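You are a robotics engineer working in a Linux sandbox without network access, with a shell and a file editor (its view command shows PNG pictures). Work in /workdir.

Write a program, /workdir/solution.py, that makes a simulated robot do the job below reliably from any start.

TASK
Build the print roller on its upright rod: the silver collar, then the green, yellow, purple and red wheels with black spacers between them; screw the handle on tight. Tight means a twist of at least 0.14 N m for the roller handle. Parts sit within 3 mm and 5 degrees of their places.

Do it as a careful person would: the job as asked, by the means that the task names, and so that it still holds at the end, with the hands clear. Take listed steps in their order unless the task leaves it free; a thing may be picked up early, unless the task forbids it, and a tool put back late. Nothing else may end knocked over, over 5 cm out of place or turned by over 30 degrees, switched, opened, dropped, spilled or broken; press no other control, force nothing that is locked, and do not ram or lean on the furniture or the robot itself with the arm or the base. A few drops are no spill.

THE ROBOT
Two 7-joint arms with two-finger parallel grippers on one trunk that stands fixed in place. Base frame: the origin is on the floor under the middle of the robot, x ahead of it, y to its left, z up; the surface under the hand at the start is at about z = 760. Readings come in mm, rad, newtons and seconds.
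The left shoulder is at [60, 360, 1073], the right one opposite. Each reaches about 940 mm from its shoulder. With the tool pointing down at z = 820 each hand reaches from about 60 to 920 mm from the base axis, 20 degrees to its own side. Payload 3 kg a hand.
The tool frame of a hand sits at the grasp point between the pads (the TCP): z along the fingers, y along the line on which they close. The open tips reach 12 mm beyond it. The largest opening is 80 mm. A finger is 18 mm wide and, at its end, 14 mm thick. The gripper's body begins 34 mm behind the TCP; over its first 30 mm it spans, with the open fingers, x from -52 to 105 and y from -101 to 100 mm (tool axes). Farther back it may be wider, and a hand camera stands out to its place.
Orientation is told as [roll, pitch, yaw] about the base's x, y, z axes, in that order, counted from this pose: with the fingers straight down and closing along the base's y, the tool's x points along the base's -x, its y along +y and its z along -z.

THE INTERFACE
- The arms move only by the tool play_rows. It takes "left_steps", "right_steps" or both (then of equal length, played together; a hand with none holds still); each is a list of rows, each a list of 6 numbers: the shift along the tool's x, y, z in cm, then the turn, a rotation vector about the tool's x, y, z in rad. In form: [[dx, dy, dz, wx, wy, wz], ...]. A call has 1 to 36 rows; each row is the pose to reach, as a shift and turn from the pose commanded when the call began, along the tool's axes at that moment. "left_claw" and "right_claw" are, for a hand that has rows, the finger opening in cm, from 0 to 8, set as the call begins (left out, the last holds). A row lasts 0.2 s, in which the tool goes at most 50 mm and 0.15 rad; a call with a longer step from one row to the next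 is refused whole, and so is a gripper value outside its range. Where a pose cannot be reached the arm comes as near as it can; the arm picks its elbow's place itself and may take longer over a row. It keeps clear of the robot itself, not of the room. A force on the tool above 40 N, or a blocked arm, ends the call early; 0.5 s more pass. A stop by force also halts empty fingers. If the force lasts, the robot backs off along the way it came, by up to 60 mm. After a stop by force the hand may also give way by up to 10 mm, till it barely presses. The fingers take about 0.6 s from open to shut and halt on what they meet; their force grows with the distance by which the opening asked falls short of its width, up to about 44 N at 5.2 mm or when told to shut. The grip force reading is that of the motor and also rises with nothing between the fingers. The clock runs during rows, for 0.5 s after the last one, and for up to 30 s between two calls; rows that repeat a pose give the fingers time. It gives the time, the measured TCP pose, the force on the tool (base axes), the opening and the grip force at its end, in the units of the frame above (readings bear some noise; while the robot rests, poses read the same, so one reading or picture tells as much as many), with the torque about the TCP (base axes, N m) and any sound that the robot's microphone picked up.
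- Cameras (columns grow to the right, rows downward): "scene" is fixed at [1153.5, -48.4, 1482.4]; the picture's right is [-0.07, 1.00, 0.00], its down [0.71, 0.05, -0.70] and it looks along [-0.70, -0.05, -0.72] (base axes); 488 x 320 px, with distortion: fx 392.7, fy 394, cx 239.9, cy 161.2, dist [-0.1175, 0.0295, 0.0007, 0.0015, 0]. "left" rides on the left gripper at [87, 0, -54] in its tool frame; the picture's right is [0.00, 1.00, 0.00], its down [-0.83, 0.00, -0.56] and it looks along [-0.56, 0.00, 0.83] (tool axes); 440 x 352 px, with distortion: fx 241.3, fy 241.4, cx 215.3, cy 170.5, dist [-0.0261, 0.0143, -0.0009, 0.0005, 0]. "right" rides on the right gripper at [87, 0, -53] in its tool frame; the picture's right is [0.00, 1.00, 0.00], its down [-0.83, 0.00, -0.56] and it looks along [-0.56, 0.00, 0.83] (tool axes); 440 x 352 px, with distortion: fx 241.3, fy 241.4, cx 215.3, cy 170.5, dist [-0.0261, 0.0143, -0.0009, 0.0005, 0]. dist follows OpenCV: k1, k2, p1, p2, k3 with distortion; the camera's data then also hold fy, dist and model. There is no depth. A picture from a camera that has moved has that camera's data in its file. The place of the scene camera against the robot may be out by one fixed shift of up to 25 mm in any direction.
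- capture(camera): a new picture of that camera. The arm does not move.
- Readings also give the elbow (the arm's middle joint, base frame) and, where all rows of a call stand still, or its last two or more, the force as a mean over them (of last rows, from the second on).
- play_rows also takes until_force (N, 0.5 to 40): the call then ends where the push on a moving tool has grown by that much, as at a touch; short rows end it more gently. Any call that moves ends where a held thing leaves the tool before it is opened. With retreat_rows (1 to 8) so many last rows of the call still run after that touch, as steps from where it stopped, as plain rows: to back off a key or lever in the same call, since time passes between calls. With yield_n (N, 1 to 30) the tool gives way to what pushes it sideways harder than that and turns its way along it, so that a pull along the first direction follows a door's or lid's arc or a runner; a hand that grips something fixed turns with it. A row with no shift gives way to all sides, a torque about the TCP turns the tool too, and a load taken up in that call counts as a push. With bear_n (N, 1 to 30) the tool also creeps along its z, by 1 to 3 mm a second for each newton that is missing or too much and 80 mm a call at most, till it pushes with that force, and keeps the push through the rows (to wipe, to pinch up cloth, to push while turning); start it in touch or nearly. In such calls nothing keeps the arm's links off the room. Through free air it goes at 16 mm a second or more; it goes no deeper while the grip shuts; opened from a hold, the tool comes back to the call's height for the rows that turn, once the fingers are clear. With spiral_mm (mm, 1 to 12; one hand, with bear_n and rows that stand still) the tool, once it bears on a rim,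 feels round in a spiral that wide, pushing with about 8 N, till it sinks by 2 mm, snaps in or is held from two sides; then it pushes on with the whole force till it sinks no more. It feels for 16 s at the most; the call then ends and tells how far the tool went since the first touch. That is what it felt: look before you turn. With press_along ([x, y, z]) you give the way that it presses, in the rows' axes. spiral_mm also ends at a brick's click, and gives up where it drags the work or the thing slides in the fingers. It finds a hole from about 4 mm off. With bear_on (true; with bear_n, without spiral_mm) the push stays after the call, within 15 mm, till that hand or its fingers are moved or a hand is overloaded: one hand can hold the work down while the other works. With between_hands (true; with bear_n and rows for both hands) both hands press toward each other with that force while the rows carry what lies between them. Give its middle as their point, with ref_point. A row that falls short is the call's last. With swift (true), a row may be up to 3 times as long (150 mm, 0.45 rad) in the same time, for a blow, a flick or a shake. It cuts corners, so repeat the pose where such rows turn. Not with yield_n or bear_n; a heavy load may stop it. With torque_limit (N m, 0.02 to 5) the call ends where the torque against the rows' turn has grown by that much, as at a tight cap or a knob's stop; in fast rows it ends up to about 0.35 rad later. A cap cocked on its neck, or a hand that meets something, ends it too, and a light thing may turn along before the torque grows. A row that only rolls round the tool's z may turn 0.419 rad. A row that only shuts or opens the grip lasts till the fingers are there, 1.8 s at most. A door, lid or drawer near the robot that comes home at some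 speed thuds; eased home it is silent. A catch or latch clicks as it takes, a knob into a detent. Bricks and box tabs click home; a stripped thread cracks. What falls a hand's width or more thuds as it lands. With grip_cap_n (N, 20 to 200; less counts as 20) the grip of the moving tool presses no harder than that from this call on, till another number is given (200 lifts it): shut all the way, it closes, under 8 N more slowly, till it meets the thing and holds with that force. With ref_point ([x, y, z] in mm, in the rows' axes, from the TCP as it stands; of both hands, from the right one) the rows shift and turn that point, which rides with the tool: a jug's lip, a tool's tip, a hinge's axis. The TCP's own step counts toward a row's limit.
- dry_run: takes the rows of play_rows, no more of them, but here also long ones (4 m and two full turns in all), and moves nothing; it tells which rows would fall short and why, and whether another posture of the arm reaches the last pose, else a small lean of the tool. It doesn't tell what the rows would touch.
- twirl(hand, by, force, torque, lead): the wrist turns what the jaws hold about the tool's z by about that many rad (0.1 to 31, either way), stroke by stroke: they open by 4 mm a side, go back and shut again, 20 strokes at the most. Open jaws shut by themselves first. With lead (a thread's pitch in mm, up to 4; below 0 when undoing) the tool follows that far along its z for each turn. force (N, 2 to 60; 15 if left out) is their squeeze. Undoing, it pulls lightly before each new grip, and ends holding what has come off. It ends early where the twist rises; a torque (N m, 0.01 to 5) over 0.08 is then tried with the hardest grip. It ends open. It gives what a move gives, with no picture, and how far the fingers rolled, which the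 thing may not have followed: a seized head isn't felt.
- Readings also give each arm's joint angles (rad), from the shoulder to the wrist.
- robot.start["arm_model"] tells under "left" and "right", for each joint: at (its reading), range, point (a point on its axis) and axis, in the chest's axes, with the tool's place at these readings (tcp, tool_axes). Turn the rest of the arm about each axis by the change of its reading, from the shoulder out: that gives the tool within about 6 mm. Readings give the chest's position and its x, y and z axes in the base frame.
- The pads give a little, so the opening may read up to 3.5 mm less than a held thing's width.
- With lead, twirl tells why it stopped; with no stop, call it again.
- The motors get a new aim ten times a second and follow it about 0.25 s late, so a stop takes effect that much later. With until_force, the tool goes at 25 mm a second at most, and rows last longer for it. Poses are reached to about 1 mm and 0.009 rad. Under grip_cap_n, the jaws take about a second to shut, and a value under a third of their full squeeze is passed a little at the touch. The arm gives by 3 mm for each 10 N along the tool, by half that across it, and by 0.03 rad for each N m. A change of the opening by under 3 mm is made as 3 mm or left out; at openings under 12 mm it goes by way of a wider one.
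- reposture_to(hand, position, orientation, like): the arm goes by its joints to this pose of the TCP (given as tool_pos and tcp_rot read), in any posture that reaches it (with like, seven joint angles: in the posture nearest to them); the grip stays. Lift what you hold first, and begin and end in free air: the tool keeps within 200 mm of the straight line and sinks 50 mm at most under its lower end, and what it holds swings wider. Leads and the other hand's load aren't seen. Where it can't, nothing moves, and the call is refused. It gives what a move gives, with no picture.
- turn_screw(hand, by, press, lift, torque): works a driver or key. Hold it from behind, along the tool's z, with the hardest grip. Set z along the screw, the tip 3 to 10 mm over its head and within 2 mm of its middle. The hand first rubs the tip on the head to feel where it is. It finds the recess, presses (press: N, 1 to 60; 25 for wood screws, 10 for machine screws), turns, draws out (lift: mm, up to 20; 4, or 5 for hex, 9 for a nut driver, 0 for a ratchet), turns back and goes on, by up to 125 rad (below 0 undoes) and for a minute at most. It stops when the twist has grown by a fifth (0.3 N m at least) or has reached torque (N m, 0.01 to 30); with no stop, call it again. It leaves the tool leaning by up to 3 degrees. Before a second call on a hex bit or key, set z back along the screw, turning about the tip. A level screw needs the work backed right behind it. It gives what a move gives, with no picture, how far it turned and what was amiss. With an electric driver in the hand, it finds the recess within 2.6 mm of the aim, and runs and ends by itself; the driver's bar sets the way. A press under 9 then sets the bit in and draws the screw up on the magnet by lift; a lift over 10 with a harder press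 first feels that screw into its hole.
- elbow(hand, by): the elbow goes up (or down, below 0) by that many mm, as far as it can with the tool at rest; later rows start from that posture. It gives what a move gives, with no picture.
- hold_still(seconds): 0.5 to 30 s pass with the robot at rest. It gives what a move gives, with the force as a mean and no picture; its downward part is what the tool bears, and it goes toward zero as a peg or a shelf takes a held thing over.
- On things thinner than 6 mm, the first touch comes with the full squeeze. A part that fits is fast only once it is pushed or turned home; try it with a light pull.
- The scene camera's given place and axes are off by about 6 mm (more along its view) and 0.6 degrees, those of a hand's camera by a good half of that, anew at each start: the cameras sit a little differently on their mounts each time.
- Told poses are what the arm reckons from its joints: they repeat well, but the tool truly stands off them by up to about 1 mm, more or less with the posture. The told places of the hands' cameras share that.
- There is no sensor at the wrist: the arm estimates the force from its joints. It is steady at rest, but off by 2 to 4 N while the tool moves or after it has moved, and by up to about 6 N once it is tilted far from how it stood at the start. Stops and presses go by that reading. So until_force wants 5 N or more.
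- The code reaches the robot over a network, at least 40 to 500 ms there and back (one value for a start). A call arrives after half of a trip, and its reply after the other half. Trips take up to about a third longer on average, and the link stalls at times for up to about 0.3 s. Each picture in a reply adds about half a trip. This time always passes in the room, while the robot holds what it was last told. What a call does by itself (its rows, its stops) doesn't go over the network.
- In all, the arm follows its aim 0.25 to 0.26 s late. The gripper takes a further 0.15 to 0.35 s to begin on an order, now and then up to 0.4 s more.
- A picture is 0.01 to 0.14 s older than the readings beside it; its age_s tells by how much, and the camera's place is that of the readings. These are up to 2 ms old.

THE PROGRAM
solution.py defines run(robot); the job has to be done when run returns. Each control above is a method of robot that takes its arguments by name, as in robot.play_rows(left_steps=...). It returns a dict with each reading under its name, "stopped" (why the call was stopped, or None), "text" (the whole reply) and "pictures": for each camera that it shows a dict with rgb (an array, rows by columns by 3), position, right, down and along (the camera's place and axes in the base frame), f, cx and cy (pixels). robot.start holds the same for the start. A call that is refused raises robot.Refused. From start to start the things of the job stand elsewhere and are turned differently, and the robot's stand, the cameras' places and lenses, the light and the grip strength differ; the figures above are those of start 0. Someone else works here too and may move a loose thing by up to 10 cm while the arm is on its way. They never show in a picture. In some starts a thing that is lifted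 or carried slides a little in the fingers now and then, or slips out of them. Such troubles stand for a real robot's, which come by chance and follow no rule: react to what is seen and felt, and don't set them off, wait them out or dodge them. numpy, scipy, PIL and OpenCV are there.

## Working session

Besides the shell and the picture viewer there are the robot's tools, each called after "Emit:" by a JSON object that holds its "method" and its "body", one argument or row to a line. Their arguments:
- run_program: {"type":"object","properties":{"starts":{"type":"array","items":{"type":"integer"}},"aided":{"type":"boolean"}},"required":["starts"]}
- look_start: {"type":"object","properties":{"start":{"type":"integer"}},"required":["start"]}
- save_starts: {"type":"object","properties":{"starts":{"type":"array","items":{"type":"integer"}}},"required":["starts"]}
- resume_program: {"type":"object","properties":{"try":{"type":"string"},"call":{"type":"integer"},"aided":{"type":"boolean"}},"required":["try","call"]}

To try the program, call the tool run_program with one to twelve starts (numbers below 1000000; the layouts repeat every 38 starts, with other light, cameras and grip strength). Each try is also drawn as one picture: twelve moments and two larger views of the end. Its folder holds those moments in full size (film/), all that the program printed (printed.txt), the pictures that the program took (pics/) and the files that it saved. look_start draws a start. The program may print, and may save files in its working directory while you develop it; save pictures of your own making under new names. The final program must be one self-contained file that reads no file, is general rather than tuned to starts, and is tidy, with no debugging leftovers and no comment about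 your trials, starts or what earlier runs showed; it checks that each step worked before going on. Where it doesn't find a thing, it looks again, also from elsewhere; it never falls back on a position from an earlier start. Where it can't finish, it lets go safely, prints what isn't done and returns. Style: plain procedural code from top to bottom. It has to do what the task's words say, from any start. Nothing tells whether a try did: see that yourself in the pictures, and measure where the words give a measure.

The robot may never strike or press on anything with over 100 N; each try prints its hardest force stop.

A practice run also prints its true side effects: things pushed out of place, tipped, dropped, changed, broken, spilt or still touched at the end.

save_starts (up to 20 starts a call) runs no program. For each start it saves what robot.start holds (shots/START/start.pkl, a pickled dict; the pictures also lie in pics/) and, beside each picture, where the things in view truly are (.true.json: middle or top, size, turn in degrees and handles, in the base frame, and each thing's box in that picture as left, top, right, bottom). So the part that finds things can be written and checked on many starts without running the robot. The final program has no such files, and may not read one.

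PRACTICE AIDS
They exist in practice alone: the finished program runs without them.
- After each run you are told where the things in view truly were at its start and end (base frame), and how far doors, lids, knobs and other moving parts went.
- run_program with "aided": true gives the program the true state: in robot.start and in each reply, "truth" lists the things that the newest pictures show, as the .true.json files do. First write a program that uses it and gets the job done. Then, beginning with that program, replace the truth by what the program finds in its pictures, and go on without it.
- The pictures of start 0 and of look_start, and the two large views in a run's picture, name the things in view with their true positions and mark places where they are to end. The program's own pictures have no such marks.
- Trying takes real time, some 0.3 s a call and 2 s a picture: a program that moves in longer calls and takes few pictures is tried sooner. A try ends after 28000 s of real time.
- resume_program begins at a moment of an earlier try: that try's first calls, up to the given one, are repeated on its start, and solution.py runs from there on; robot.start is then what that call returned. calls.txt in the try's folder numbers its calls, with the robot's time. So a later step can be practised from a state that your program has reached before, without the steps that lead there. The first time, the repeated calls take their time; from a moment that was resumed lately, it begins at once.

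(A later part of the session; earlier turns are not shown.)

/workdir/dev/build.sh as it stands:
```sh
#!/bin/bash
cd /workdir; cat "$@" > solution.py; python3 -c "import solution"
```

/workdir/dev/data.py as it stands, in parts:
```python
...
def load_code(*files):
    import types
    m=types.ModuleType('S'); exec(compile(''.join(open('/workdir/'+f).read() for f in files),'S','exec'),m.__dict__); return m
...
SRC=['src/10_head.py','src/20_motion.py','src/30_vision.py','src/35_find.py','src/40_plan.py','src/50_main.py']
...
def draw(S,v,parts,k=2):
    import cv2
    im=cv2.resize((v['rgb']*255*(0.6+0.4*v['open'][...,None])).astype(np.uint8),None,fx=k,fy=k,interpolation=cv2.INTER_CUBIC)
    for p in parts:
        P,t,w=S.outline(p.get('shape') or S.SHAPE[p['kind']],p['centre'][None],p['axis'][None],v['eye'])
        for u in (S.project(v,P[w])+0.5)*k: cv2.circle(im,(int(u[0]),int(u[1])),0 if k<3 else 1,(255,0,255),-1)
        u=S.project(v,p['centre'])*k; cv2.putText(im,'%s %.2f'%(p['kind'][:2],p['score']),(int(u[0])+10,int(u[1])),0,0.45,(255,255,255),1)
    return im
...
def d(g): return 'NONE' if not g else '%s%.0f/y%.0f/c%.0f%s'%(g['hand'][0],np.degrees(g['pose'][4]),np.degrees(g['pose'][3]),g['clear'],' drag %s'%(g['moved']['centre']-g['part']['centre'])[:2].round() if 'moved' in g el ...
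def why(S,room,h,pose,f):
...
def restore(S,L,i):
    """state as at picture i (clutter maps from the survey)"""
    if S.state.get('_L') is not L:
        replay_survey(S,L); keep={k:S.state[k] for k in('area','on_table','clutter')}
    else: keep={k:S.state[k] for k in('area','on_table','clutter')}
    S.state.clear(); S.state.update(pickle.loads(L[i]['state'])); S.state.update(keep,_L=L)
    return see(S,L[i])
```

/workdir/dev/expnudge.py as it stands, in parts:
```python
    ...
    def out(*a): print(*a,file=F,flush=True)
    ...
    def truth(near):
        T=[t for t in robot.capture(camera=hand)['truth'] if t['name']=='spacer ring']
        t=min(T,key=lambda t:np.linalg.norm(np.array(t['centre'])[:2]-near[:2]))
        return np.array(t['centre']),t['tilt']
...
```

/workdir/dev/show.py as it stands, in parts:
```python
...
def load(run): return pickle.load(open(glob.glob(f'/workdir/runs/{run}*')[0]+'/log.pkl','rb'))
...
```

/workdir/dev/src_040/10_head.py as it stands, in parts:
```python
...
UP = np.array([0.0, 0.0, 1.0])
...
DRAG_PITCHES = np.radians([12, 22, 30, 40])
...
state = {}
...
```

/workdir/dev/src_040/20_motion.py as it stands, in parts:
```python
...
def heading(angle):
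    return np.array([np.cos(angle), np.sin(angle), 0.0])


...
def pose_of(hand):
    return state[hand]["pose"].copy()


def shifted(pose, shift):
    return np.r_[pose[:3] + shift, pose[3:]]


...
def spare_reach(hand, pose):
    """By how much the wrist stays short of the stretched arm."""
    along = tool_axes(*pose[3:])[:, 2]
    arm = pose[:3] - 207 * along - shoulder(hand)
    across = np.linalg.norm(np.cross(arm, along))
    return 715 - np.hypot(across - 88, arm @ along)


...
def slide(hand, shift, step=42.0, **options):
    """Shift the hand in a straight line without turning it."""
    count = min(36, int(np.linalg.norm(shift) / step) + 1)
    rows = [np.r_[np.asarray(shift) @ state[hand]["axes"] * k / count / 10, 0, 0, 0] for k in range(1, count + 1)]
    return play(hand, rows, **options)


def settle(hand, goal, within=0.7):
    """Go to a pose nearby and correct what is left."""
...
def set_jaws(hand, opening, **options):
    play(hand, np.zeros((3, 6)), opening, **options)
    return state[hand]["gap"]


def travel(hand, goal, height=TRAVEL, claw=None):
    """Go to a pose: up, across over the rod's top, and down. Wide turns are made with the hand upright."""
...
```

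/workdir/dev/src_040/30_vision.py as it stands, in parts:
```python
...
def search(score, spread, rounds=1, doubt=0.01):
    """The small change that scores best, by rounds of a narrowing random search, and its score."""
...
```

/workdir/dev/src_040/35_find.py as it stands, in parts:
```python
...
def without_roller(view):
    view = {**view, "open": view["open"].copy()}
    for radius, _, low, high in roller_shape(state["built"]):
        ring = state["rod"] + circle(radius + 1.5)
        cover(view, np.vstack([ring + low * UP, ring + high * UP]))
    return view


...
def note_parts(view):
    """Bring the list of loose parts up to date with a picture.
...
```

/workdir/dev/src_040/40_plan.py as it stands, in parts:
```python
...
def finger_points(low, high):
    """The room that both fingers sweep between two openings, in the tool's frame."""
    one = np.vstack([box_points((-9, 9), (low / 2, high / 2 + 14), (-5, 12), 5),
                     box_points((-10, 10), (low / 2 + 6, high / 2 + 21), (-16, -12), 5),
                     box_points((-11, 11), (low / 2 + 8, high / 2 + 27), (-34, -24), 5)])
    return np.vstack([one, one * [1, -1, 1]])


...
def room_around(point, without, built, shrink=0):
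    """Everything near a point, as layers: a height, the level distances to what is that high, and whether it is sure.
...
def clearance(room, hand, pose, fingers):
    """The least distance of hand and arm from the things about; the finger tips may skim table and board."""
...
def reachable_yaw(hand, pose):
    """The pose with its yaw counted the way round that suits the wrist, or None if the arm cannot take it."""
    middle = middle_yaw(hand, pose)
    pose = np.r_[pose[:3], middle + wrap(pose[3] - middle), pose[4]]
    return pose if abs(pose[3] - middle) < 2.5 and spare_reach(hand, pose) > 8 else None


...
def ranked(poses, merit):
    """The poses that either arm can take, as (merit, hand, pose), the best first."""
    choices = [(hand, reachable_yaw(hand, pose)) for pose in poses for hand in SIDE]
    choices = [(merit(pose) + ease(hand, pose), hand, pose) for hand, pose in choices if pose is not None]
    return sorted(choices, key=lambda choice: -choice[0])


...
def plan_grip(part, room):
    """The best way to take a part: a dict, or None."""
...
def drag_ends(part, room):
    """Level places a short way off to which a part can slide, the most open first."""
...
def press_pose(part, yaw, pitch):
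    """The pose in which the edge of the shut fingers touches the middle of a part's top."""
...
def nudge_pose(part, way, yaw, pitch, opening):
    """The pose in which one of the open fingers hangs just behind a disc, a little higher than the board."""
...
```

```bash
cd /workdir; md5sum solution.py dev/final_036.py; diff -r src dev/src_040 && echo same; sed -n '/pic7 /,/pic14 /p' runs/040_start9/dbg.txt | cut -c1-235; echo ...; tail -42 runs/040_start9/dbg.txt | cut -c1-200
```

```text
7bdd19d04f50718c8e8f6b860d012898  solution.py
7bdd19d04f50718c8e8f6b860d012898  dev/final_036.py
same
 #25 pic7 left hover_over<take<clear_the_way
PARTS g0.87(646,-151) c0.85(575,-147) r0.82(617,139) p0.74(646,-60) s0.72(537,149) s0.68(647,-228) s0.67(699,48) y0.66(641,248) h0.56(516,-201)
DRAG to [738.5, 117.6, 765.0] spacer left [713.19, 44.47, 791.67, 1.19, 0.7] clear 3.8 score 0.67 [0.65, -0.02, 0.76] err [-0.5, 0.3, 1.9] tilt 31
  #26 t119 l set_jaws<drag<take [713.8, 43.4, 836.7] [0.0, 0.69, 1.18] F [-0.4, -0.7, -1.1] Tz -0.05 0.04 gap 0.0  
  #27 t120 l settle<drag<take [713.7, 45.0, 807.0] [0.0, 0.69, 1.18] F [-0.1, -0.5, -1.9] Tz -0.2 0.12 gap 0.0  
  #28 t122 l slide<drag<take [712.9, 44.8, 789.4] [0.0, 0.69, 1.18] F [0.6, -0.2, 0.8] Tz -0.13 0.12 gap 0.0 STOP stopped in row 5 (left hand): the force on the tool changed by as much as was asked; the commanded pose now lies on the r
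  #29 t125 l slide<drag<take [719.5, 52.2, 787.9] [-0.0, 0.7, 1.18] F [-1.2, -6.8, 10.4] Tz -0.1 0.14 gap 0.0  
  #30 t127 l slide<drag<take [726.0, 67.4, 775.5] [0.0, 0.7, 1.18] F [-1.3, 0.6, 2.2] Tz -0.05 0.11 gap 0.0  
  #31 t128 l slide<take<clear_the_way [726.5, 67.6, 834.9] [0.0, 0.7, 1.18] F [1.3, 0.4, -1.8] Tz -0.23 0.12 gap 0.0  
DRAG to [738.5, 117.6, 765.0] spacer left [710.1, 39.41, 791.59, 0.91, 0.52] clear 3.6 score 0.67 [0.65, -0.02, 0.76] err [-0.5, 0.3, 1.9] tilt 31
  #32 t156 l hover_over<take<clear_the_way [710.0, 39.3, 836.8] [-0.0, 0.53, 0.91] F [0.1, -0.8, 0.1] Tz -0.02 0.04 gap 40.0  
 #33 pic8 left hover_over<take<clear_the_way
PARTS g0.87(646,-151) c0.85(575,-147) s0.72(537,149) p0.70(646,-60) s0.68(647,-228) y0.66(641,248) s0.63(699,52) r0.57(617,139) h0.56(516,-201)
  #34 t177 l look_from<choose_plan<hover_over [633.8, 80.4, 1012.1] [0.01, 0.0, -0.68] F [-0.3, -1.7, -0.2] Tz -0.02 0.24 gap 80.0  
  #35 t182 l look_from<choose_plan<hover_over [534.2, 133.8, 1011.3] [0.0, 0.52, -2.78] F [1.1, -0.1, 1.5] Tz 0.13 0.05 gap 80.0  
  #36 t184 l look_from<choose_plan<hover_over [508.8, 149.2, 1012.6] [-0.0, 0.53, 2.97] F [0.7, -2.3, 0.3] Tz 0.18 0.1 gap 80.0  
 #37 pic9 left look_from<choose_plan<hover_over
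PARTS g0.86(648,-151) r0.84(619,138) p0.76(647,-61) s0.74(536,148) c0.72(575,-147) s0.68(647,-228) y0.68(641,249) h0.56(516,-201) s0.53(699,52)
  #38 t201 l look_from<choose_plan<hover_over [508.3, 339.0, 1011.8] [0.0, 0.52, -2.92] F [-0.7, -1.2, 1.3] Tz 0.25 0.01 gap 80.0  
 #39 pic10 left look_from<choose_plan<hover_over
PARTS g0.86(648,-151) r0.85(618,139) p0.76(647,-61) s0.73(537,149) c0.72(575,-147) y0.72(641,250) s0.68(647,-228) h0.56(516,-201) s0.53(699,52)
  #40 t217 l park<make_ready<look_from [480.5, 450.0, 1083.0] [-0.0, 0.52, -2.69] F [0.4, -2.0, 1.9] Tz 0.17 0.04 gap 80.0  
  #41 t221 r look_from<choose_plan<hover_over [511.3, -55.8, 1012.4] [-0.0, 0.52, -2.81] F [0.2, -1.5, -1.4] Tz 0.25 0.13 gap 80.0  
 #42 pic11 right look_from<choose_plan<hover_over
PARTS g0.88(644,-150) r0.83(617,138) s0.74(643,-228) p0.72(645,-60) s0.71(537,148) c0.69(572,-148) y0.64(642,248) h0.60(595,-217) s0.48(703,52)
GRIP spacer left [536.76, 148.45, 785.09, -3.28, 0.52] clear 14.4 score 0.71 [0.0, 0.0, 1.0] err [1.8, -0.6, -0.0] tilt 0
  #43 t228 r park<make_ready<hover_over [480.3, -449.7, 1082.4] [0.0, 0.52, 2.69] F [0.1, -0.9, -0.3] Tz 0.07 0.07 gap 80.0  
  #44 t231 l hover_over<take<clear_the_way [537.6, 148.0, 829.5] [0.0, 0.53, 3.0] F [-0.5, -1.5, 1.6] Tz 0.23 0.14 gap 48.0  
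 #45 pic12 left hover_over<take<clear_the_way
PARTS g0.88(644,-150) r0.79(616,139) s0.74(643,-228) p0.72(645,-60) c0.69(572,-148) s0.68(535,149) h0.60(595,-217) y0.59(640,250) s0.48(703,52)
GRIP spacer left [535.48, 148.75, 785.09, -3.28, 0.52] clear 14.4 score 0.68 [0.0, 0.0, 1.0] err [0.5, -0.2, -0.1] tilt 0
  #46 t235 l settle<lower_to<pinch [535.1, 149.1, 810.6] [-0.0, 0.52, 3.0] F [-0.6, 1.1, 2.8] Tz 0.11 0.13 gap 48.0  
  #47 t237 l slide<lower_to<pinch [534.9, 149.2, 784.6] [-0.0, 0.52, 3.0] F [1.1, -0.8, 0.4] Tz 0.06 0.12 gap 48.0  
  #48 t239 l set_jaws<pinch<take [534.8, 149.3, 784.5] [-0.0, 0.52, 3.0] F [1.1, -0.7, 0.4] Tz 0.03 0.11 gap 27.0  
  #49 t240 l slide<pinch<take [535.4, 149.1, 824.2] [-0.0, 0.52, 3.0] F [0.0, 0.2, 0.3] Tz 0.03 0.1 gap 27.0  
 #50 pic13 left pinch<take<clear_the_way
HELD spacer True [-5.0, -0.0, 9.5] pitch 31 tilt 1 err [-0.2, 0.1, -0.5] tilt 0
REST [508.19, 220.52, 784.83, -3.2, 0.54]
  #51 t244 l go_over<set_down<clear_the_way [508.2, 221.4, 977.6] [-0.0, 0.54, 3.09] F [0.6, 1.1, 2.4] Tz 0.08 0.16 gap 0.0 STOP stopped in row 13 (left hand): the held thing left the tool; the commanded pose is now the measured one ['
  #52 t246 l set_jaws<withdraw<set_down [508.2, 221.1, 978.0] [-0.0, 0.54, 3.08] F [0.6, 1.0, 1.7] Tz -0.04 0.19 gap 22.0  
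  #53 t247 l slide<withdraw<set_down [508.6, 221.2, 1022.7] [-0.0, 0.54, 3.09] F [0.7, -0.9, 0.3] Tz 0.28 0.23 gap 22.0  
GRIP collar right [572.39, -148.45, 785.11, 2.58, 0.75] clear 14.2 score 0.69 [0.0, 0.0, 1.0] err [-0.6, -0.5, -0.0] tilt 0
  #54 t250 l park<make_ready<hover_over [479.0, 450.3, 1082.5] [-0.0, 0.52, -2.69] F [1.5, 0.8, 2.5] Tz 0.19 0.24 gap 22.0  
  #55 t254 r hover_over<take<add [572.5, -148.8, 830.1] [-0.0, 0.75, 2.58] F [0.2, -2.1, -2.5] Tz 0.32 0.11 gap 58.0  
 #56 pic14 right hover_over<take<add
...
  #162 t448 r settle<put_on_rod<add [645.3, 48.8, 993.8] [-0.01, 0.52, -2.78] F [0.1, -1.1, -2.0] Tz 0.21 0.22 gap 51.5  
  #163 t449 r settle<put_on_rod<add [646.3, 50.2, 993.9] [-0.0, 0.52, -2.78] F [0.3, -1.2, -2.5] Tz 0.14 0.23 gap 51.5  
  #164 t452 r slide<put_on_rod<add [646.0, 49.9, 940.7] [0.0, 0.52, -2.77] F [0.9, -0.9, -0.9] Tz 0.32 0.24 gap 51.5  
  #165 t454 r set_jaws<withdraw<put_on_rod [646.0, 49.9, 940.9] [0.0, 0.52, -2.77] F [0.9, -0.9, -0.7] Tz 0.3 0.25 gap 73.5  
  #166 t456 r slide<withdraw<put_on_rod [646.1, 50.1, 1012.2] [0.0, 0.52, -2.77] F [1.9, -2.4, -1.4] Tz 0.14 0.29 gap 73.5  
  #167 t457 r look_from<tops_the_stack<add [600.6, 32.9, 998.0] [-0.0, 0.52, -2.77] F [1.4, 0.8, -1.2] Tz 0.04 0.25 gap 79.7  
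 #168 pic38 right look_from<tops_the_stack<add
TOP purple ([645.6, 50.8, 923.1], 'err [0.6, 0.8, 4.1] tilt 0')
  #169 t473 r park<make_ready<look_from [478.0, -449.4, 1083.1] [-0.0, 0.52, 2.69] F [0.6, 0.8, -2.1] Tz 0.0 0.25 gap 79.7  
  #170 t476 l look_from<choose_plan<hover_over [508.1, 148.2, 1011.7] [0.0, 0.52, 2.96] F [-0.3, 0.7, 1.0] Tz 0.02 0.2 gap 80.0  
 #171 pic39 left look_from<choose_plan<hover_over
PARTS r0.83(619,139) s0.66(698,52) h0.62(596,-217)
  #172 t494 l look_from<choose_plan<hover_over [509.9, 339.7, 1012.3] [0.0, 0.52, -2.92] F [-0.7, -1.1, 1.3] Tz 0.13 0.32 gap 80.0  
 #173 pic40 left look_from<choose_plan<hover_over
PARTS r0.85(618,139) s0.66(698,52) h0.62(596,-217)
  #174 t512 l park<make_ready<look_from [479.3, 449.8, 1082.6] [0.0, 0.53, -2.69] F [-0.7, -0.2, 1.3] Tz 0.07 0.14 gap 80.0  
  #175 t515 r look_from<choose_plan<hover_over [508.5, -55.1, 1011.6] [0.01, 0.52, -2.81] F [0.1, -1.0, -1.7] Tz 0.08 0.06 gap 79.7  
 #176 pic41 right look_from<choose_plan<hover_over
PARTS r0.82(617,139) s0.66(698,52) h0.63(595,-217)
  #177 t532 r look_from<choose_plan<hover_over [509.9, -249.1, 1010.6] [-0.01, 0.52, 3.12] F [1.0, -0.7, -3.3] Tz 0.06 0.1 gap 79.7  
 #178 pic42 right look_from<choose_plan<hover_over
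PARTS r0.82(617,139) s0.66(698,52) h0.56(597,-217)
EXC Traceback (most recent call last):
  File "solution.py", line 1560, in w
    try: return g(*a,**k)
                ~^^^^^^^^
  File "solution.py", line 1363, in add
    hand, held = take(kind)
                 ~~~~^^^^^^
  File "solution.py", line 1234, in take
    plan = hover_over(kind, near)
  File "solution.py", line 1208, in hover_over
    plan = choose_plan(kind, near)
  File "solution.py", line 1543, in w
    r=g(*a,**k); after(r,*a,**k); return r
  File "solution.py", line 1152, in choose_plan
    raise Stuck(f"there is no room to grip the {name_of(kind)}")
<run_path>.Stuck: there is no room to grip the spacer

  #179 t548 r set_jaws<withdraw<let_go [509.7, -249.3, 1010.8] [-0.01, 0.52, 3.12] F [0.7, -0.9, -3.6] Tz 0.1 0.13 gap 79.7  
  #180 t550 r slide<withdraw<let_go [509.3, -248.6, 1055.2] [-0.01, 0.52, 3.12] F [1.4, -2.5, -3.2] Tz 0.2 0.22 gap 79.7  
  #181 t552 r park<let_go [479.5, -451.1, 1082.9] [-0.0, 0.52, 2.69] F [-1.0, -0.6, -2.6] Tz 0.27 0.28 gap 79.7  
```

```bash
cd /workdir; cat > /tmp/t10.py <<'E'
import sys,time; sys.path.insert(0,'/workdir/dev')
from data import *
import cv2
S=load_code(*SRC)
L=pickle.load(open('/workdir/runs/040_start9/log.pkl','rb'))
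v=restore(S,L,8); S.note_parts(v)
cv2.imwrite('/tmp/a.png',draw(S,S.without_roller(v),S.state['parts'])[...,::-1])
print('rod',S.state['rod'].round(1),'board',S.state['board'],'failed',len(S.state['failed']))
p=min(S.state['parts'],key=lambda p:np.linalg.norm(p['centre']-[698,47,771]))
print(p['centre'].round(1),p['axis'].round(2),[ (t['centre'],t['tilt']) for t in L[8]['truth'] if t['name']=='spacer ring'])
for sh in(0,5,12,40):
    room=S.room_around(p['centre'],p,[],sh); shut,apart=S.finger_points(0,0),S.finger_points(40,40); out=[]
    poses=[S.press_pose(p,y,q) for y in S.YAWS for q in S.DRAG_PITCHES]
    for m,h,P in S.ranked(poses,lambda q:0):
        a,b=S.clearance(room,h,P,shut),S.clearance(room,h,S.shifted(P,45*S.UP),apart)
        if min(a,b)>-3: out.append((round(float(min(a,b)),1),h[0],*np.degrees(P[3:]).round().tolist(),why(S,room,h,P,shut) if a<b else ('hover',why(S,room,h,S.shifted(P,45*S.UP),apart))))
    E=S.drag_ends(p,room)
    print('shrink',sh); [print('   ',o) for o in sorted(out,key=lambda o:-o[0])[:7]]
    print('   ends',len(E),[((m['centre']-p['centre'])[:2].round().tolist(),d(S.plan_grip(m,room))) for m in E[:12]])
E
python3 /tmp/t10.py
```

```text
rod [646.   49.8 972. ] board (array([576.04199833,  50.16148311]), np.float64(-0.004732071903197294)) failed 1
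[699.   51.9 773.7] [1.   0.07 0.  ] [([535.0, 149.0, 774.0], 0), ([645.0, -228.0, 774.0], 0), ([700.0, 52.0, 774.0], 90)]
shrink 0
    (0.0, 'l', 68.0, 40.0, (0, 'f', 799, [9, 14, 12]))
    (-1.0, 'l', -116.0, 40.0, ('hover', (-1, 'f', 974, [-11, -42, -27])))
    (-1.0, 'l', -108.0, 40.0, ('hover', (-1, 'f', 974, [-6, -47, -24])))
    (-1.0, 'r', 140.0, 40.0, ('hover', (-1, 'b', 974, [-21, 34, -43])))
    (-1.0, 'l', -100.0, 40.0, ('hover', (-1, 'f', 974, [2, -47, -24])))
    (-1.0, 'r', 132.0, 40.0, ('hover', (-1, 'f', 974, [-11, 37, -34])))
    (-1.0, 'l', 44.0, 22.0, (-1, 'f', 799, [4, 14, 12]))
   ends 5 [([19.0, -46.0], 'NONE'), ([30.0, -74.0], 'NONE'), ([11.0, -28.0], 'NONE'), ([15.0, 26.0], 'NONE'), ([12.0, 49.0], 'NONE')]
shrink 5
    (0.0, 'l', 68.0, 40.0, (0, 'f', 799, [9, 14, 12]))
    (-1.0, 'l', -116.0, 40.0, ('hover', (-1, 'f', 974, [-11, -42, -27])))
    (-1.0, 'l', -108.0, 40.0, ('hover', (-1, 'f', 974, [-6, -47, -24])))
    (-1.0, 'r', 140.0, 40.0, ('hover', (-1, 'b', 974, [-21, 34, -43])))
    (-1.0, 'l', -100.0, 40.0, ('hover', (-1, 'f', 974, [2, -47, -24])))
    (-1.0, 'r', 132.0, 40.0, ('hover', (-1, 'f', 974, [-11, 37, -34])))
    (-1.0, 'l', 44.0, 22.0, (-1, 'f', 799, [4, 14, 12]))
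   ends 19 [([28.0, -10.0], 'l24/y36/c1'), ([24.0, -18.0], 'NONE'), ([19.0, 78.0], 'l24/y-4/c2'), ([18.0, -24.0], 'NONE'), ([30.0, -2.0], 'l24/y36/c2'), ([19.0, -46.0], 'NONE'), ([47.0, -17.0], 'NONE'), ([50.0, -3.0], 'NONE'), ([11.0, -28.0], 'NONE'), ([29.0, 6.0], 'l24/y36/c2'), ([12.0, 49.0], 'NONE'), ([40.0, -29.0], 'NONE')]
shrink 12
    (0.0, 'l', 68.0, 40.0, (0, 'f', 799, [9, 14, 12]))
    (-1.0, 'l', -116.0, 40.0, ('hover', (-1, 'f', 974, [-11, -42, -27])))
    (-1.0, 'l', -108.0, 40.0, ('hover', (-1, 'f', 974, [-6, -47, -24])))
    (-1.0, 'r', 140.0, 40.0, ('hover', (-1, 'b', 974, [-21, 34, -43])))
    (-1.0, 'l', -100.0, 40.0, ('hover', (-1, 'f', 974, [2, -47, -24])))
    (-1.0, 'r', 132.0, 40.0, ('hover', (-1, 'f', 974, [-11, 37, -34])))
    (-1.0, 'l', 44.0, 22.0, (-1, 'f', 799, [4, 14, 12]))
   ends 25 [([40.0, 69.0], 'l30/y68/c10'), ([19.0, 78.0], 'l24/y4/c8'), ([58.0, 56.0], 'l30/y76/c14'), ([36.0, 35.0], 'l30/y68/c5'), ([44.0, 23.0], 'l30/y68/c4'), ([25.0, 43.0], 'l24/y20/c3'), ([30.0, -2.0], 'l24/y36/c3'), ([29.0, 6.0], 'l24/y36/c3'), ([71.0, 38.0], 'l30/y76/c8'), ([28.0, -10.0], 'l30/y44/c2'), ([26.0, 14.0], 'l-23/y-156/c3'), ([49.0, 10.0], 'l30/y68/c3')]
shrink 40
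    (0.0, 'l', 68.0, 40.0, (0, 'f', 799, [9, 14, 12]))
    (-1.0, 'l', -116.0, 40.0, ('hover', (-1, 'f', 974, [-11, -42, -27])))
    (-1.0, 'l', -108.0, 40.0, ('hover', (-1, 'f', 974, [-6, -47, -24])))
    (-1.0, 'r', 140.0, 40.0, ('hover', (-1, 'b', 974, [-21, 34, -43])))
    (-1.0, 'l', -100.0, 40.0, ('hover', (-1, 'f', 974, [2, -47, -24])))
    (-1.0, 'r', 132.0, 40.0, ('hover', (-1, 'f', 974, [-11, 37, -34])))
    (-1.0, 'l', 44.0, 22.0, (-1, 'f', 799, [4, 14, 12]))
   ends 29 [([71.0, 38.0], 'l30/y76/c14'), ([58.0, 56.0], 'l30/y76/c14'), ([40.0, 69.0], 'l30/y36/c14'), ([49.0, 10.0], 'l30/y68/c13'), ([19.0, 78.0], 'l24/y4/c8'), ([44.0, 23.0], 'l30/y68/c14'), ([50.0, -3.0], 'l30/y68/c6'), ([47.0, -17.0], 'l30/y60/c4'), ([40.0, -29.0], 'l30/y52/c2'), ([30.0, -74.0], 'r15/y172/c11'), ([36.0, 35.0], 'l30/y52/c8'), ([78.0, 17.0], 'l30/y68/c14')]
```

View /tmp/a.png

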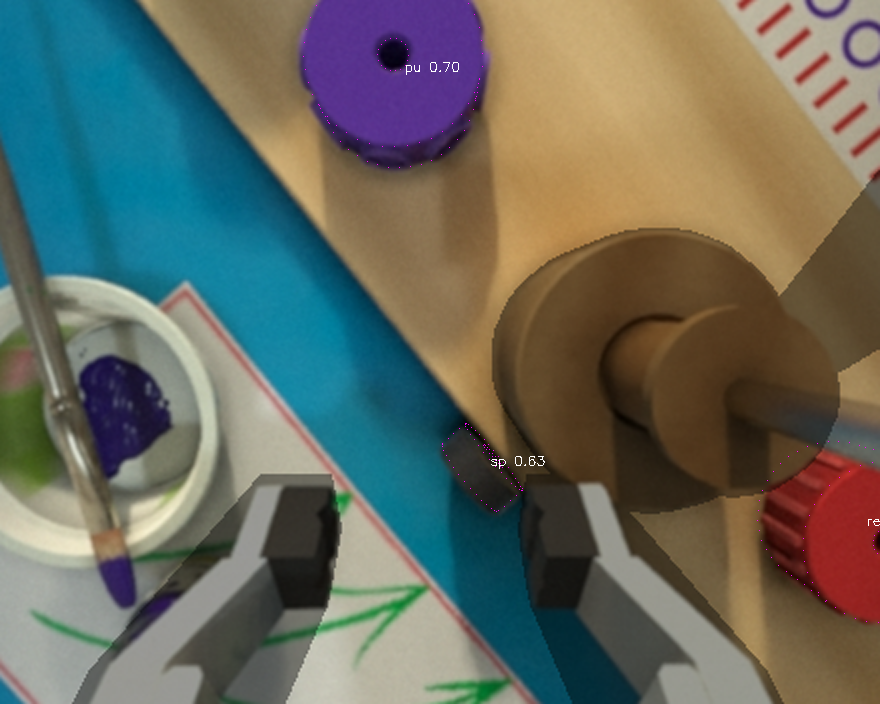

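```bash
cd /workdir; cat dev/expnudge.py; cat > /tmp/t11.py <<'E'
import sys,time; sys.path.insert(0,'/workdir/dev')
from data import *
S=load_code(*SRC)
for run in sys.argv[1:]:
    L=pickle.load(open(f'/workdir/runs/{run}/log.pkl','rb'))
    v=restore(S,L,7); S.note_parts(v); S.state['failed']=[]
    p=min(S.state['parts'],key=lambda p:np.linalg.norm(p['centre']-[698,47,771]))
    print(run,p['centre'].round(1),p['axis'].round(2))
    for sh in (5,12):
      room=S.room_around(p['centre'],p,[],sh); F=S.finger_points(44,44)
      for skew in (-0.7,-0.85,-1.0,-1.15,0.85,1.0,1.15):
        way=S.heading(np.arctan2(p['axis'][1],p['axis'][0])+skew); out=[]
        for aside in (0,3,6):
            poses=[S.shifted(S.nudge_pose(p,way,y,q,44),-np.sign(skew)*aside*np.cross(S.UP,way)) for y in S.YAWS if abs(S.heading(y)@way)<0.7 for q in S.DRAG_PITCHES[1:]]
            best=(-9,)
            for m,h,P in S.ranked(poses,lambda q:0):
                steps=[S.shifted(P,a*22*way+u*S.UP) for a in(0,1) for u in (0,45)]
                C=[S.clearance(room,h,s,F) for s in steps]
                if min(C)>best[0] and S.spare_reach(h,steps[2])>8: best=(round(float(min(C)),1),h[0],*np.degrees(P[3:]).round().tolist(),int(np.argmin(C)),why(S,room,h,steps[np.argmin(C)],F)[1:3])
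            out.append(best)
        print('  shrink',sh,'skew',skew,out,flush=True)
E
timeout 500 python3 /tmp/t11.py 040_start9 040_start85
```

```text
def run(robot):
    import re,json
    state.clear()
    state.update(robot=robot, arms=robot.start["arm_model"], chest=robot.start["chest position"], built=[], parts=[], failed=[])
    take_readings(robot.start)
    R=np.random.default_rng(int(abs(sum(robot.start['left_tool_pos']))*10))
    F=open('exp.txt','w')
    def out(*a): print(*a,file=F,flush=True)
    survey()
    middle,turn=state['board']
    best=None
    for hand in SIDE:
        room=room_around(middle+[-118,0],None,[])
        for y in np.arange(-220,221,10):
            spot=np.r_[middle+[-118,y],BOARD+5]
            if SIDE[hand]*(spot[1]-state['rod'][1])>120 and SIDE[hand]*spot[1]>0:
                f=free_radius(room,spot[None])
                if best is None or f>best[0]: best=(f,hand,spot)
    _,hand,spot=best
    out('spot',best)
    def truth(near):
        T=[t for t in robot.capture(camera=hand)['truth'] if t['name']=='spacer ring']
        t=min(T,key=lambda t:np.linalg.norm(np.array(t['centre'])[:2]-near[:2]))
        return np.array(t['centre']),t['tilt']
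    sp=min([p for p in state['parts'] if p['kind']=='spacer'],key=lambda p:np.linalg.norm(p['centre']-spot))
    h,held=take('spacer',sp['centre'])
    if h!=hand:
        hand=h; room=room_around(middle+[-118,0],None,[]); C=[np.r_[middle+[-118,y],BOARD+5] for y in np.arange(-220,221,10)]
        C=[c for c in C if SIDE[hand]*(c[1]-state['rod'][1])>100]; spot=max(C,key=lambda c:free_radius(room,c[None]))
    height=TRAVEL+45; room0=room_around(spot,None,[])
    for k in range(12):
        pitch=float(np.clip(upright_pitch(held['axis']),0,0.7)); yaw=outward_yaw(hand,spot); yaw=yaw+wrap(np.pi+turn-yaw)
        at=spot-[R.uniform(4,10),0,0]
        pose=np.r_[at-tool_axes(yaw,pitch)@held['offset'],yaw,pitch]
        travel(hand,shifted(pose,8*UP),height); height=850
        slide(hand,-12*UP,step=6,until_force=6); set_jaws(hand,50); slide(hand,45*UP)
        c,tilt=truth(at)
        part={'kind':'spacer','centre':c,'axis':UP*np.cos(np.radians(tilt))-heading(turn)*np.sin(np.radians(tilt)),'score':0.8}
        if tilt<60:
            for _ in range(30):
                cfg=dict(skew=int(R.choice([0,0,0,30,-30])),way=int(R.choice([104,-104,112,-112,76,-76,90,-90])),pitch=int(R.choice([22,30,40])),D=int(R.choice([20,28])),step=float(R.choice([1.5,3])))
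                way=heading(turn+np.pi+np.radians(cfg['skew'])); yaw=turn+np.radians(cfg['way']); pt=np.radians(cfg['pitch'])
                finger=np.split(finger_points(50,50),2)[int(tool_axes(yaw,pt)[:,1]@way>0)]
                pose=reachable_yaw(hand,nudge_pose(part,way,yaw,pt,finger))
                if pose is not None and clearance(room_around(c,None,[]) if 0 else room0,hand,pose,finger_points(50,50))>2: break
            else: out('no pose'); break
            shift=cfg['D']*way; res='none'; n=0
            if not travel(hand,shifted(pose,25*UP),860,claw=50) and settle(hand,shifted(pose,25*UP),1.0):
                st=slide(hand,pose[:3]-pose_of(hand)[:3],step=12,until_force=7); res='down:'+str(st)[:90]
                if np.linalg.norm(pose[:3]-pose_of(hand)[:3])<3:
                    st=slide(hand,shift,step=cfg['step'],until_force=8); res='ok' if not st else st[30:90]
            slide(hand,(850-pose_of(hand)[2])*UP,claw=50)
            c2,t2=truth(c+shift)
            out(json.dumps(dict(cfg,tilt=tilt,res=res,n=n,went=(c2-c).round().tolist(),goal=shift.round().tolist(),tilt2=t2)))
            c,tilt=c2,t2
        state['parts']=[p for p in state['parts'] if not(p['kind']=='spacer' and np.linalg.norm(p['centre']-spot)<70)]
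        centre,axis=at_rest('spacer',c)
        part={'kind':'spacer','centre':centre,'axis':axis,'score':0.8}; state['parts'].append(part); state['failed']=[]
        held=None
        if tilt<60 or tilt>120:
            room=room_around(centre,part,[]); P=[p for p in grip_poses(part) if pad_contact(part,p)>3.5 and abs(p[4]-LEAN)<0.01]
            for m,hh,pose in ranked(P,lambda p:-3*abs(wrap(p[3]-np.pi))):
                if hh==hand and clearance(room,hand,pose,finger_points(28,48))>2:
                    if not travel(hand,shifted(pose,25*UP),850,claw=48): held=pinch(hand,pose,part,48)
                    break
        if not held:
            slide(hand,40*UP); out('vision'); h,held=take('spacer',c)
            if h!=hand: out('other hand'); break
            height=TRAVEL
    set_down(hand,held)
040_start9 [698.5  48.3 772.9] [ 0.65 -0.02  0.76]
  shrink 5 skew -0.7 [(-1.0, 'r', 204.0, 40.0, 0, ('f', 779)), (-1.0, 'r', 212.0, 40.0, 0, ('f', 779)), (-1.0, 'l', 60.0, 30.0, 0, ('f', 779))]
  shrink 5 skew -0.85 [(-1.0, 'l', 60.0, 30.0, 0, ('f', 779)), (-1.0, 'l', 60.0, 30.0, 0, ('f', 779)), (-1.0, 'l', 60.0, 30.0, 0, ('f', 779))]
  shrink 5 skew -1.0 [(-1.0, 'l', 60.0, 30.0, 0, ('f', 779)), (-1.0, 'l', 60.0, 30.0, 0, ('f', 789)), (1.2, 'l', 52.0, 40.0, 0, ('f', 789))]
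  shrink 5 skew -1.15 [(0.0, 'l', 52.0, 40.0, 0, ('f', 789)), (1.8, 'l', 52.0, 30.0, 0, ('f', 779)), (2.7, 'l', 44.0, 30.0, 2, ('f', 793))]
  shrink 5 skew 0.85 [(-1.0, 'r', -60.0, 30.0, 0, ('f', 779)), (-1.0, 'r', -60.0, 30.0, 0, ('f', 779)), (-1.0, 'r', -60.0, 30.0, 0, ('f', 789))]
  shrink 5 skew 1.0 [(-1.0, 'r', -60.0, 30.0, 0, ('f', 779)), (-1.0, 'r', -60.0, 30.0, 0, ('f', 789)), (0.0, 'r', -60.0, 30.0, 0, ('f', 789))]
  shrink 5 skew 1.15 [(-1.0, 'l', 12.0, 30.0, 0, ('f', 779)), (1.2, 'r', -60.0, 30.0, 0, ('f', 789)), (2.7, 'r', -60.0, 30.0, 0, ('b', 793))]
  shrink 12 skew -0.7 [(-1.0, 'r', 204.0, 40.0, 0, ('f', 779)), (-1.0, 'r', 212.0, 40.0, 0, ('f', 779)), (-1.0, 'l', 60.0, 30.0, 0, ('f', 779))]
  shrink 12 skew -0.85 [(-1.0, 'l', 60.0, 30.0, 0, ('f', 779)), (-1.0, 'l', 60.0, 30.0, 0, ('f', 779)), (-1.0, 'l', 60.0, 30.0, 0, ('f', 779))]
  shrink 12 skew -1.0 [(-1.0, 'l', 60.0, 30.0, 0, ('f', 779)), (-1.0, 'l', 60.0, 30.0, 0, ('f', 789)), (1.2, 'l', 52.0, 40.0, 0, ('f', 789))]
  shrink 12 skew -1.15 [(0.0, 'l', 52.0, 40.0, 0, ('f', 789)), (1.8, 'l', 60.0, 40.0, 0, ('f', 789)), (3.5, 'l', 60.0, 30.0, 2, ('f', 779))]
  shrink 12 skew 0.85 [(-1.0, 'r', -60.0, 30.0, 0, ('f', 779)), (-1.0, 'r', -60.0, 30.0, 0, ('f', 779)), (-1.0, 'r', -60.0, 30.0, 0, ('f', 789))]
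  shrink 12 skew 1.0 [(-1.0, 'r', -60.0, 30.0, 0, ('f', 779)), (-1.0, 'r', -60.0, 30.0, 0, ('f', 789)), (0.0, 'r', -60.0, 30.0, 0, ('f', 789))]
  shrink 12 skew 1.15 [(-1.0, 'l', 12.0, 30.0, 0, ('f', 779)), (1.2, 'r', -60.0, 30.0, 0, ('f', 789)), (2.7, 'r', -60.0, 30.0, 0, ('b', 793))]
040_start85 [698.6  46.8 770.5] [0.44 0.03 0.9 ]
  shrink 5 skew -0.7 [(-1.0, 'r', 196.0, 40.0, 0, ('f', 779)), (-1.0, 'r', 204.0, 40.0, 0, ('f', 779)), (-1.0, 'r', 212.0, 40.0, 0, ('f', 779))]
  shrink 5 skew -0.85 [(-1.0, 'r', 204.0, 40.0, 0, ('f', 779)), (-1.0, 'r', 212.0, 40.0, 0, ('f', 779)), (-1.0, 'l', 52.0, 30.0, 0, ('f', 779))]
  shrink 5 skew -1.0 [(-1.0, 'r', 212.0, 40.0, 0, ('f', 779)), (-1.0, 'l', 52.0, 30.0, 0, ('f', 779)), (-1.0, 'l', 52.0, 30.0, 0, ('f', 789))]
  shrink 5 skew -1.15 [(-1.0, 'l', 52.0, 30.0, 0, ('f', 779)), (-0.7, 'l', 60.0, 40.0, 2, ('f', 793)), (1.8, 'l', 44.0, 30.0, 0, ('f', 779))]
  shrink 5 skew 0.85 [(-1.0, 'r', -60.0, 30.0, 0, ('f', 779)), (-1.0, 'r', -60.0, 30.0, 0, ('f', 789)), (0.4, 'r', -60.0, 30.0, 0, ('f', 789))]
  shrink 5 skew 1.0 [(-1.0, 'l', 12.0, 30.0, 0, ('f', 779)), (1.8, 'r', -60.0, 30.0, 0, ('f', 779)), (2.7, 'r', -60.0, 30.0, 2, ('b', 793))]
  shrink 5 skew 1.15 [(2.2, 'r', -60.0, 30.0, 2, ('f', 779)), (2.7, 'r', -60.0, 30.0, 2, ('f', 779)), (2.7, 'r', -60.0, 30.0, 0, ('f', 793))]
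  shrink 12 skew -0.7 [(-1.0, 'r', 196.0, 40.0, 0, ('f', 779)), (-1.0, 'r', 204.0, 40.0, 0, ('f', 779)), (-1.0, 'r', 212.0, 40.0, 0, ('f', 779))]
  shrink 12 skew -0.85 [(-1.0, 'r', 204.0, 40.0, 0, ('f', 779)), (-1.0, 'r', 212.0, 40.0, 0, ('f', 779)), (-1.0, 'l', 52.0, 30.0, 0, ('f', 779))]
  shrink 12 skew -1.0 [(-1.0, 'r', 212.0, 40.0, 0, ('f', 779)), (-1.0, 'l', 52.0, 30.0, 0, ('f', 779)), (-1.0, 'l', 52.0, 30.0, 0, ('f', 789))]
  shrink 12 skew -1.15 [(-1.0, 'l', 52.0, 30.0, 0, ('f', 779)), (0.0, 'l', 60.0, 40.0, 0, ('f', 789)), (2.6, 'l', 68.0, 40.0, 0, ('f', 789))]
  shrink 12 skew 0.85 [(-1.0, 'r', -60.0, 30.0, 0, ('f', 779)), (-1.0, 'r', -60.0, 30.0, 0, ('f', 789)), (0.4, 'r', -60.0, 30.0, 0, ('f', 789))]
  shrink 12 skew 1.0 [(-1.0, 'l', 12.0, 30.0, 0, ('f', 779)), (1.8, 'r', -60.0, 30.0, 0, ('f', 779)), (3.9, 'r', -60.0, 30.0, 0, ('f', 779))]
  shrink 12 skew 1.15 [(3.0, 'r', -60.0, 30.0, 2, ('f', 779)), (3.8, 'r', -60.0, 30.0, 0, ('f', 779)), (3.4, 'r', -60.0, 30.0, 2, ('f', 779))]
```

```bash
cd /workdir; ls runs/*/exp.txt | sed 's/_start.*//' | uniq -c; sed -n '/c,tilt=truth(at)/,/c,tilt=c2,t2/p' dev/expdrag.py; head -4 runs/034_start*/exp.txt | grep '{' | head -4; cat > /tmp/t12.py <<'E'
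import glob,json,collections
R=[json.loads(l) for f in glob.glob('/workdir/runs/03[1-4]_start*/exp.txt') for l in open(f) if l.startswith('{')]
print(len(R))
for key in [k for k in R[0] if k not in('went','goal','tilt2','tilt','res','n')]:
    C=collections.defaultdict(collections.Counter)
    for r in R:
        if key in r: C[str(r[key])]['rim' if 60<r['tilt2']<120 else 'flat' if r['tilt2']<5 or r['tilt2']>175 else 'lean']+=1
    if len(C)<14: print(key,{k:dict(v) for k,v in C.items()})
E
python3 /tmp/t12.py
```

```text
     12 runs/034
      8 runs/038
        c,tilt=truth(at)
        part={'kind':'spacer','centre':c,'axis':UP*np.cos(np.radians(tilt))-heading(turn)*np.sin(np.radians(tilt)),'score':0.8}
        if tilt<60:
            for _ in range(20):
                cfg=dict(way=int(R.choice([0,0,25,-25,25,-25,180,155,-155,90,-90,65,-65,115,-115])),pitch=int(R.choice([12,12,30])),out=int(R.choice([14,14,60])),side=int(R.choice([-1,1])),force=int(R.choice([8,5])),low=int(R.choice([0,0,8])))
                pose=press_pose(part,turn+np.radians(cfg['way']),np.radians(cfg['pitch']))
                if abs(abs(cfg['way'])-90)<30: cfg['low']=0
                down=np.r_[-np.cos(np.radians(tilt))*heading(turn)[:2],-np.sin(np.radians(tilt))]
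                pose=reachable_yaw(hand,shifted(pose,cfg['low']*down))
                if pose is not None: break
            a=np.radians(cfg['out']); L=50 if cfg['out']<30 else 28
            shift=L*(-np.sin(a)*heading(turn)+cfg['side']*np.cos(a)*heading(turn+np.pi/2))
            shift[2]=765-c[2]
            res='none'; n=0
            if not travel(hand,shifted(pose,15*UP),860,claw=0) and settle(hand,shifted(pose,15*UP),1.2):
                st=slide(hand,-24*UP,step=5,until_force=6); res='notouch'
                if st and 'limit at' in st: res='TOUCHSPIKE'+re.search(r'limit at (\d+)',st).group(1)
                elif st:
                    count=int(np.linalg.norm(shift)/15)+1; res='ok'
                    for n in range(count):
                        st=slide(hand,shift*[1,1,0]/count,step=3,bear_n=cfg['force'],press_along=(-state[hand]['axes'][2]).tolist())
                        if st: res='SPIKE'+(re.search(r'limit at (\d+)',st).group(1) if 'limit at' in st else st[:80]); break
                        if pose_of(hand)[2]<pose[2]+shift[2]-5: res='slipped'; break
            slide(hand,(850-pose_of(hand)[2])*UP,claw=50)
            c2,t2=truth(c+shift)
            out(json.dumps(dict(cfg,tilt=tilt,res=res,n=n,went=(c2-c).round().tolist(),goal=shift.round().tolist(),tilt2=t2)))
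            c,tilt=c2,t2
{"way": 25, "pitch": 12, "out": 60, "side": 1, "force": 8, "low": 0, "tilt": 29, "res": "ok", "n": 1, "went": [-15.0, 7.0, 3.0], "goal": [-24.0, 14.0, -6.0], "tilt2": 90}
{"way": 25, "pitch": 12, "out": 14, "side": -1, "force": 5, "low": 0, "tilt": 21, "res": "SPIKE40", "n": 1, "went": [-2.0, -8.0, -4.0], "goal": [-12.0, -49.0, -4.0], "tilt2": 0}
{"way": 90, "pitch": 30, "out": 60, "side": 1, "force": 5, "low": 0, "tilt": 30, "res": "ok", "n": 1, "went": [-6.0, -2.0, -1.0], "goal": [-24.0, 14.0, -6.0], "tilt2": 22}
{"way": 180, "pitch": 30, "out": 14, "side": 1, "force": 5, "low": 0, "tilt": 24, "res": "ok", "n": 3, "went": [51.0, -196.0, 4.0], "goal": [-12.0, 48.0, -5.0], "tilt2": 0}
71
way {'-65': {'lean': 1, 'flat': 3, 'rim': 2}, '-25': {'lean': 3, 'rim': 2, 'flat': 3}, '-115': {'flat': 4, 'rim': 2, 'lean': 1}, '25': {'lean': 2, 'rim': 4, 'flat': 4}, '155': {'flat': 5}, '180': {'flat': 7}, '65': {'flat': 1, 'lean': 2}, '0': {'lean': 6, 'flat': 8}, '-155': {'flat': 2}, '90': {'lean': 1}, '-90': {'flat': 4, 'lean': 2, 'rim': 2}}
pitch {'12': {'lean': 15, 'rim': 9, 'flat': 21}, '30': {'flat': 20, 'rim': 3, 'lean': 3}}
out {'14': {'lean': 12, 'rim': 6, 'flat': 32}, '60': {'flat': 9, 'lean': 6, 'rim': 6}}
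side {'-1': {'lean': 8, 'flat': 21, 'rim': 4}, '1': {'rim': 8, 'flat': 20, 'lean': 10}}
force {'8': {'lean': 7, 'rim': 6, 'flat': 13}, '5': {'flat': 28, 'rim': 6, 'lean': 11}}
low {'0': {'lean': 15, 'flat': 35, 'rim': 12}, '8': {'flat': 6, 'lean': 3}}
```

```bash
cd /workdir; python3 - <<'E'
s=open('dev/expnudge.py').read()
a=s.index("        if tilt<60:\n            for _ in range(30):"); b=s.index("        state['parts']=[p for p in state['parts'] if not(")
new='''        if tilt<60:
            part['centre']=c+np.r_[R.normal(0,0.7,2),0]
            for _ in range(40):
                L,ang=[(80,60),(20,60),(14,45),(26,70),(20,60),(14,45),(26,70),(10,30)][int(R.integers(8))]
                cfg=dict(L=L,ang=ang,side=int(R.choice([-1,1])),yaw=int(R.choice([52,60,68])),pitch=int(R.choice([30,40])))
                pose=reachable_yaw(hand,press_pose(part,turn+np.pi+cfg['side']*np.radians(cfg['yaw']),np.radians(cfg['pitch'])))
                shift=L*heading(turn+np.pi+cfg['side']*np.radians(ang))+(765-c[2])*UP
                if pose is not None and min(clearance(room0,hand,shifted(pose,t*shift*[1,1,0]),finger_points(0,0)) for t in (0,1))>2: break
            else: out('no pose'); break
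            res='none'; zs=[]
            if not travel(hand,shifted(pose,25*UP),860,claw=0) and settle(hand,shifted(pose,15*UP),1.2):
                st=slide(hand,-24*UP,step=5,until_force=6); res='notouch'
                if st and 'limit at' in st: res='TOUCHSPIKE'+re.search(r'limit at (\\d+)',st).group(1)
                elif st:
                    count=int(np.linalg.norm(shift)/15)+1; res='ok'
                    for n in range(count):
                        st=slide(hand,shift*[1,1,0]/count,step=1.5,bear_n=8,press_along=(-state[hand]['axes'][2]).tolist())
                        zs.append(round(float(pose_of(hand)[2]-pose[2]),1))
                        if st: res='SPIKE'+(re.search(r'limit at (\\d+)',st).group(1) if 'limit at' in st else st[:80]); break
                        if pose_of(hand)[2]<pose[2]+shift[2]-5: res='slipped'; break
            slide(hand,(850-pose_of(hand)[2])*UP); set_jaws(hand,50)
            c2,t2=truth(c+shift)
            out(json.dumps(dict(cfg,tilt=tilt,res=res,zs=zs,went=(c2-c).round().tolist(),goal=shift.round().tolist(),tilt2=t2)))
            c,tilt=c2,t2
'''
s=s[:a]+new+s[b:]
s=s.replace("R.uniform(4,10)","R.uniform(4.5,7.5)").replace("range(12):","range(14):")
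open('dev/expshort.py','w').write(s)
E
ls -d runs/038_start* | tr '\n' ' '; for f in runs/038_start*/exp.txt; do grep -c '^{' $f; done | tr '\n' ' '; dev/build.sh src/*.py dev/expshort.py
```

```text
runs/038_start101 runs/038_start2 runs/038_start25 runs/038_start40 runs/038_start55 runs/038_start63 runs/038_start78 runs/038_start93 12 12 12 12 12 12 12 12 
```

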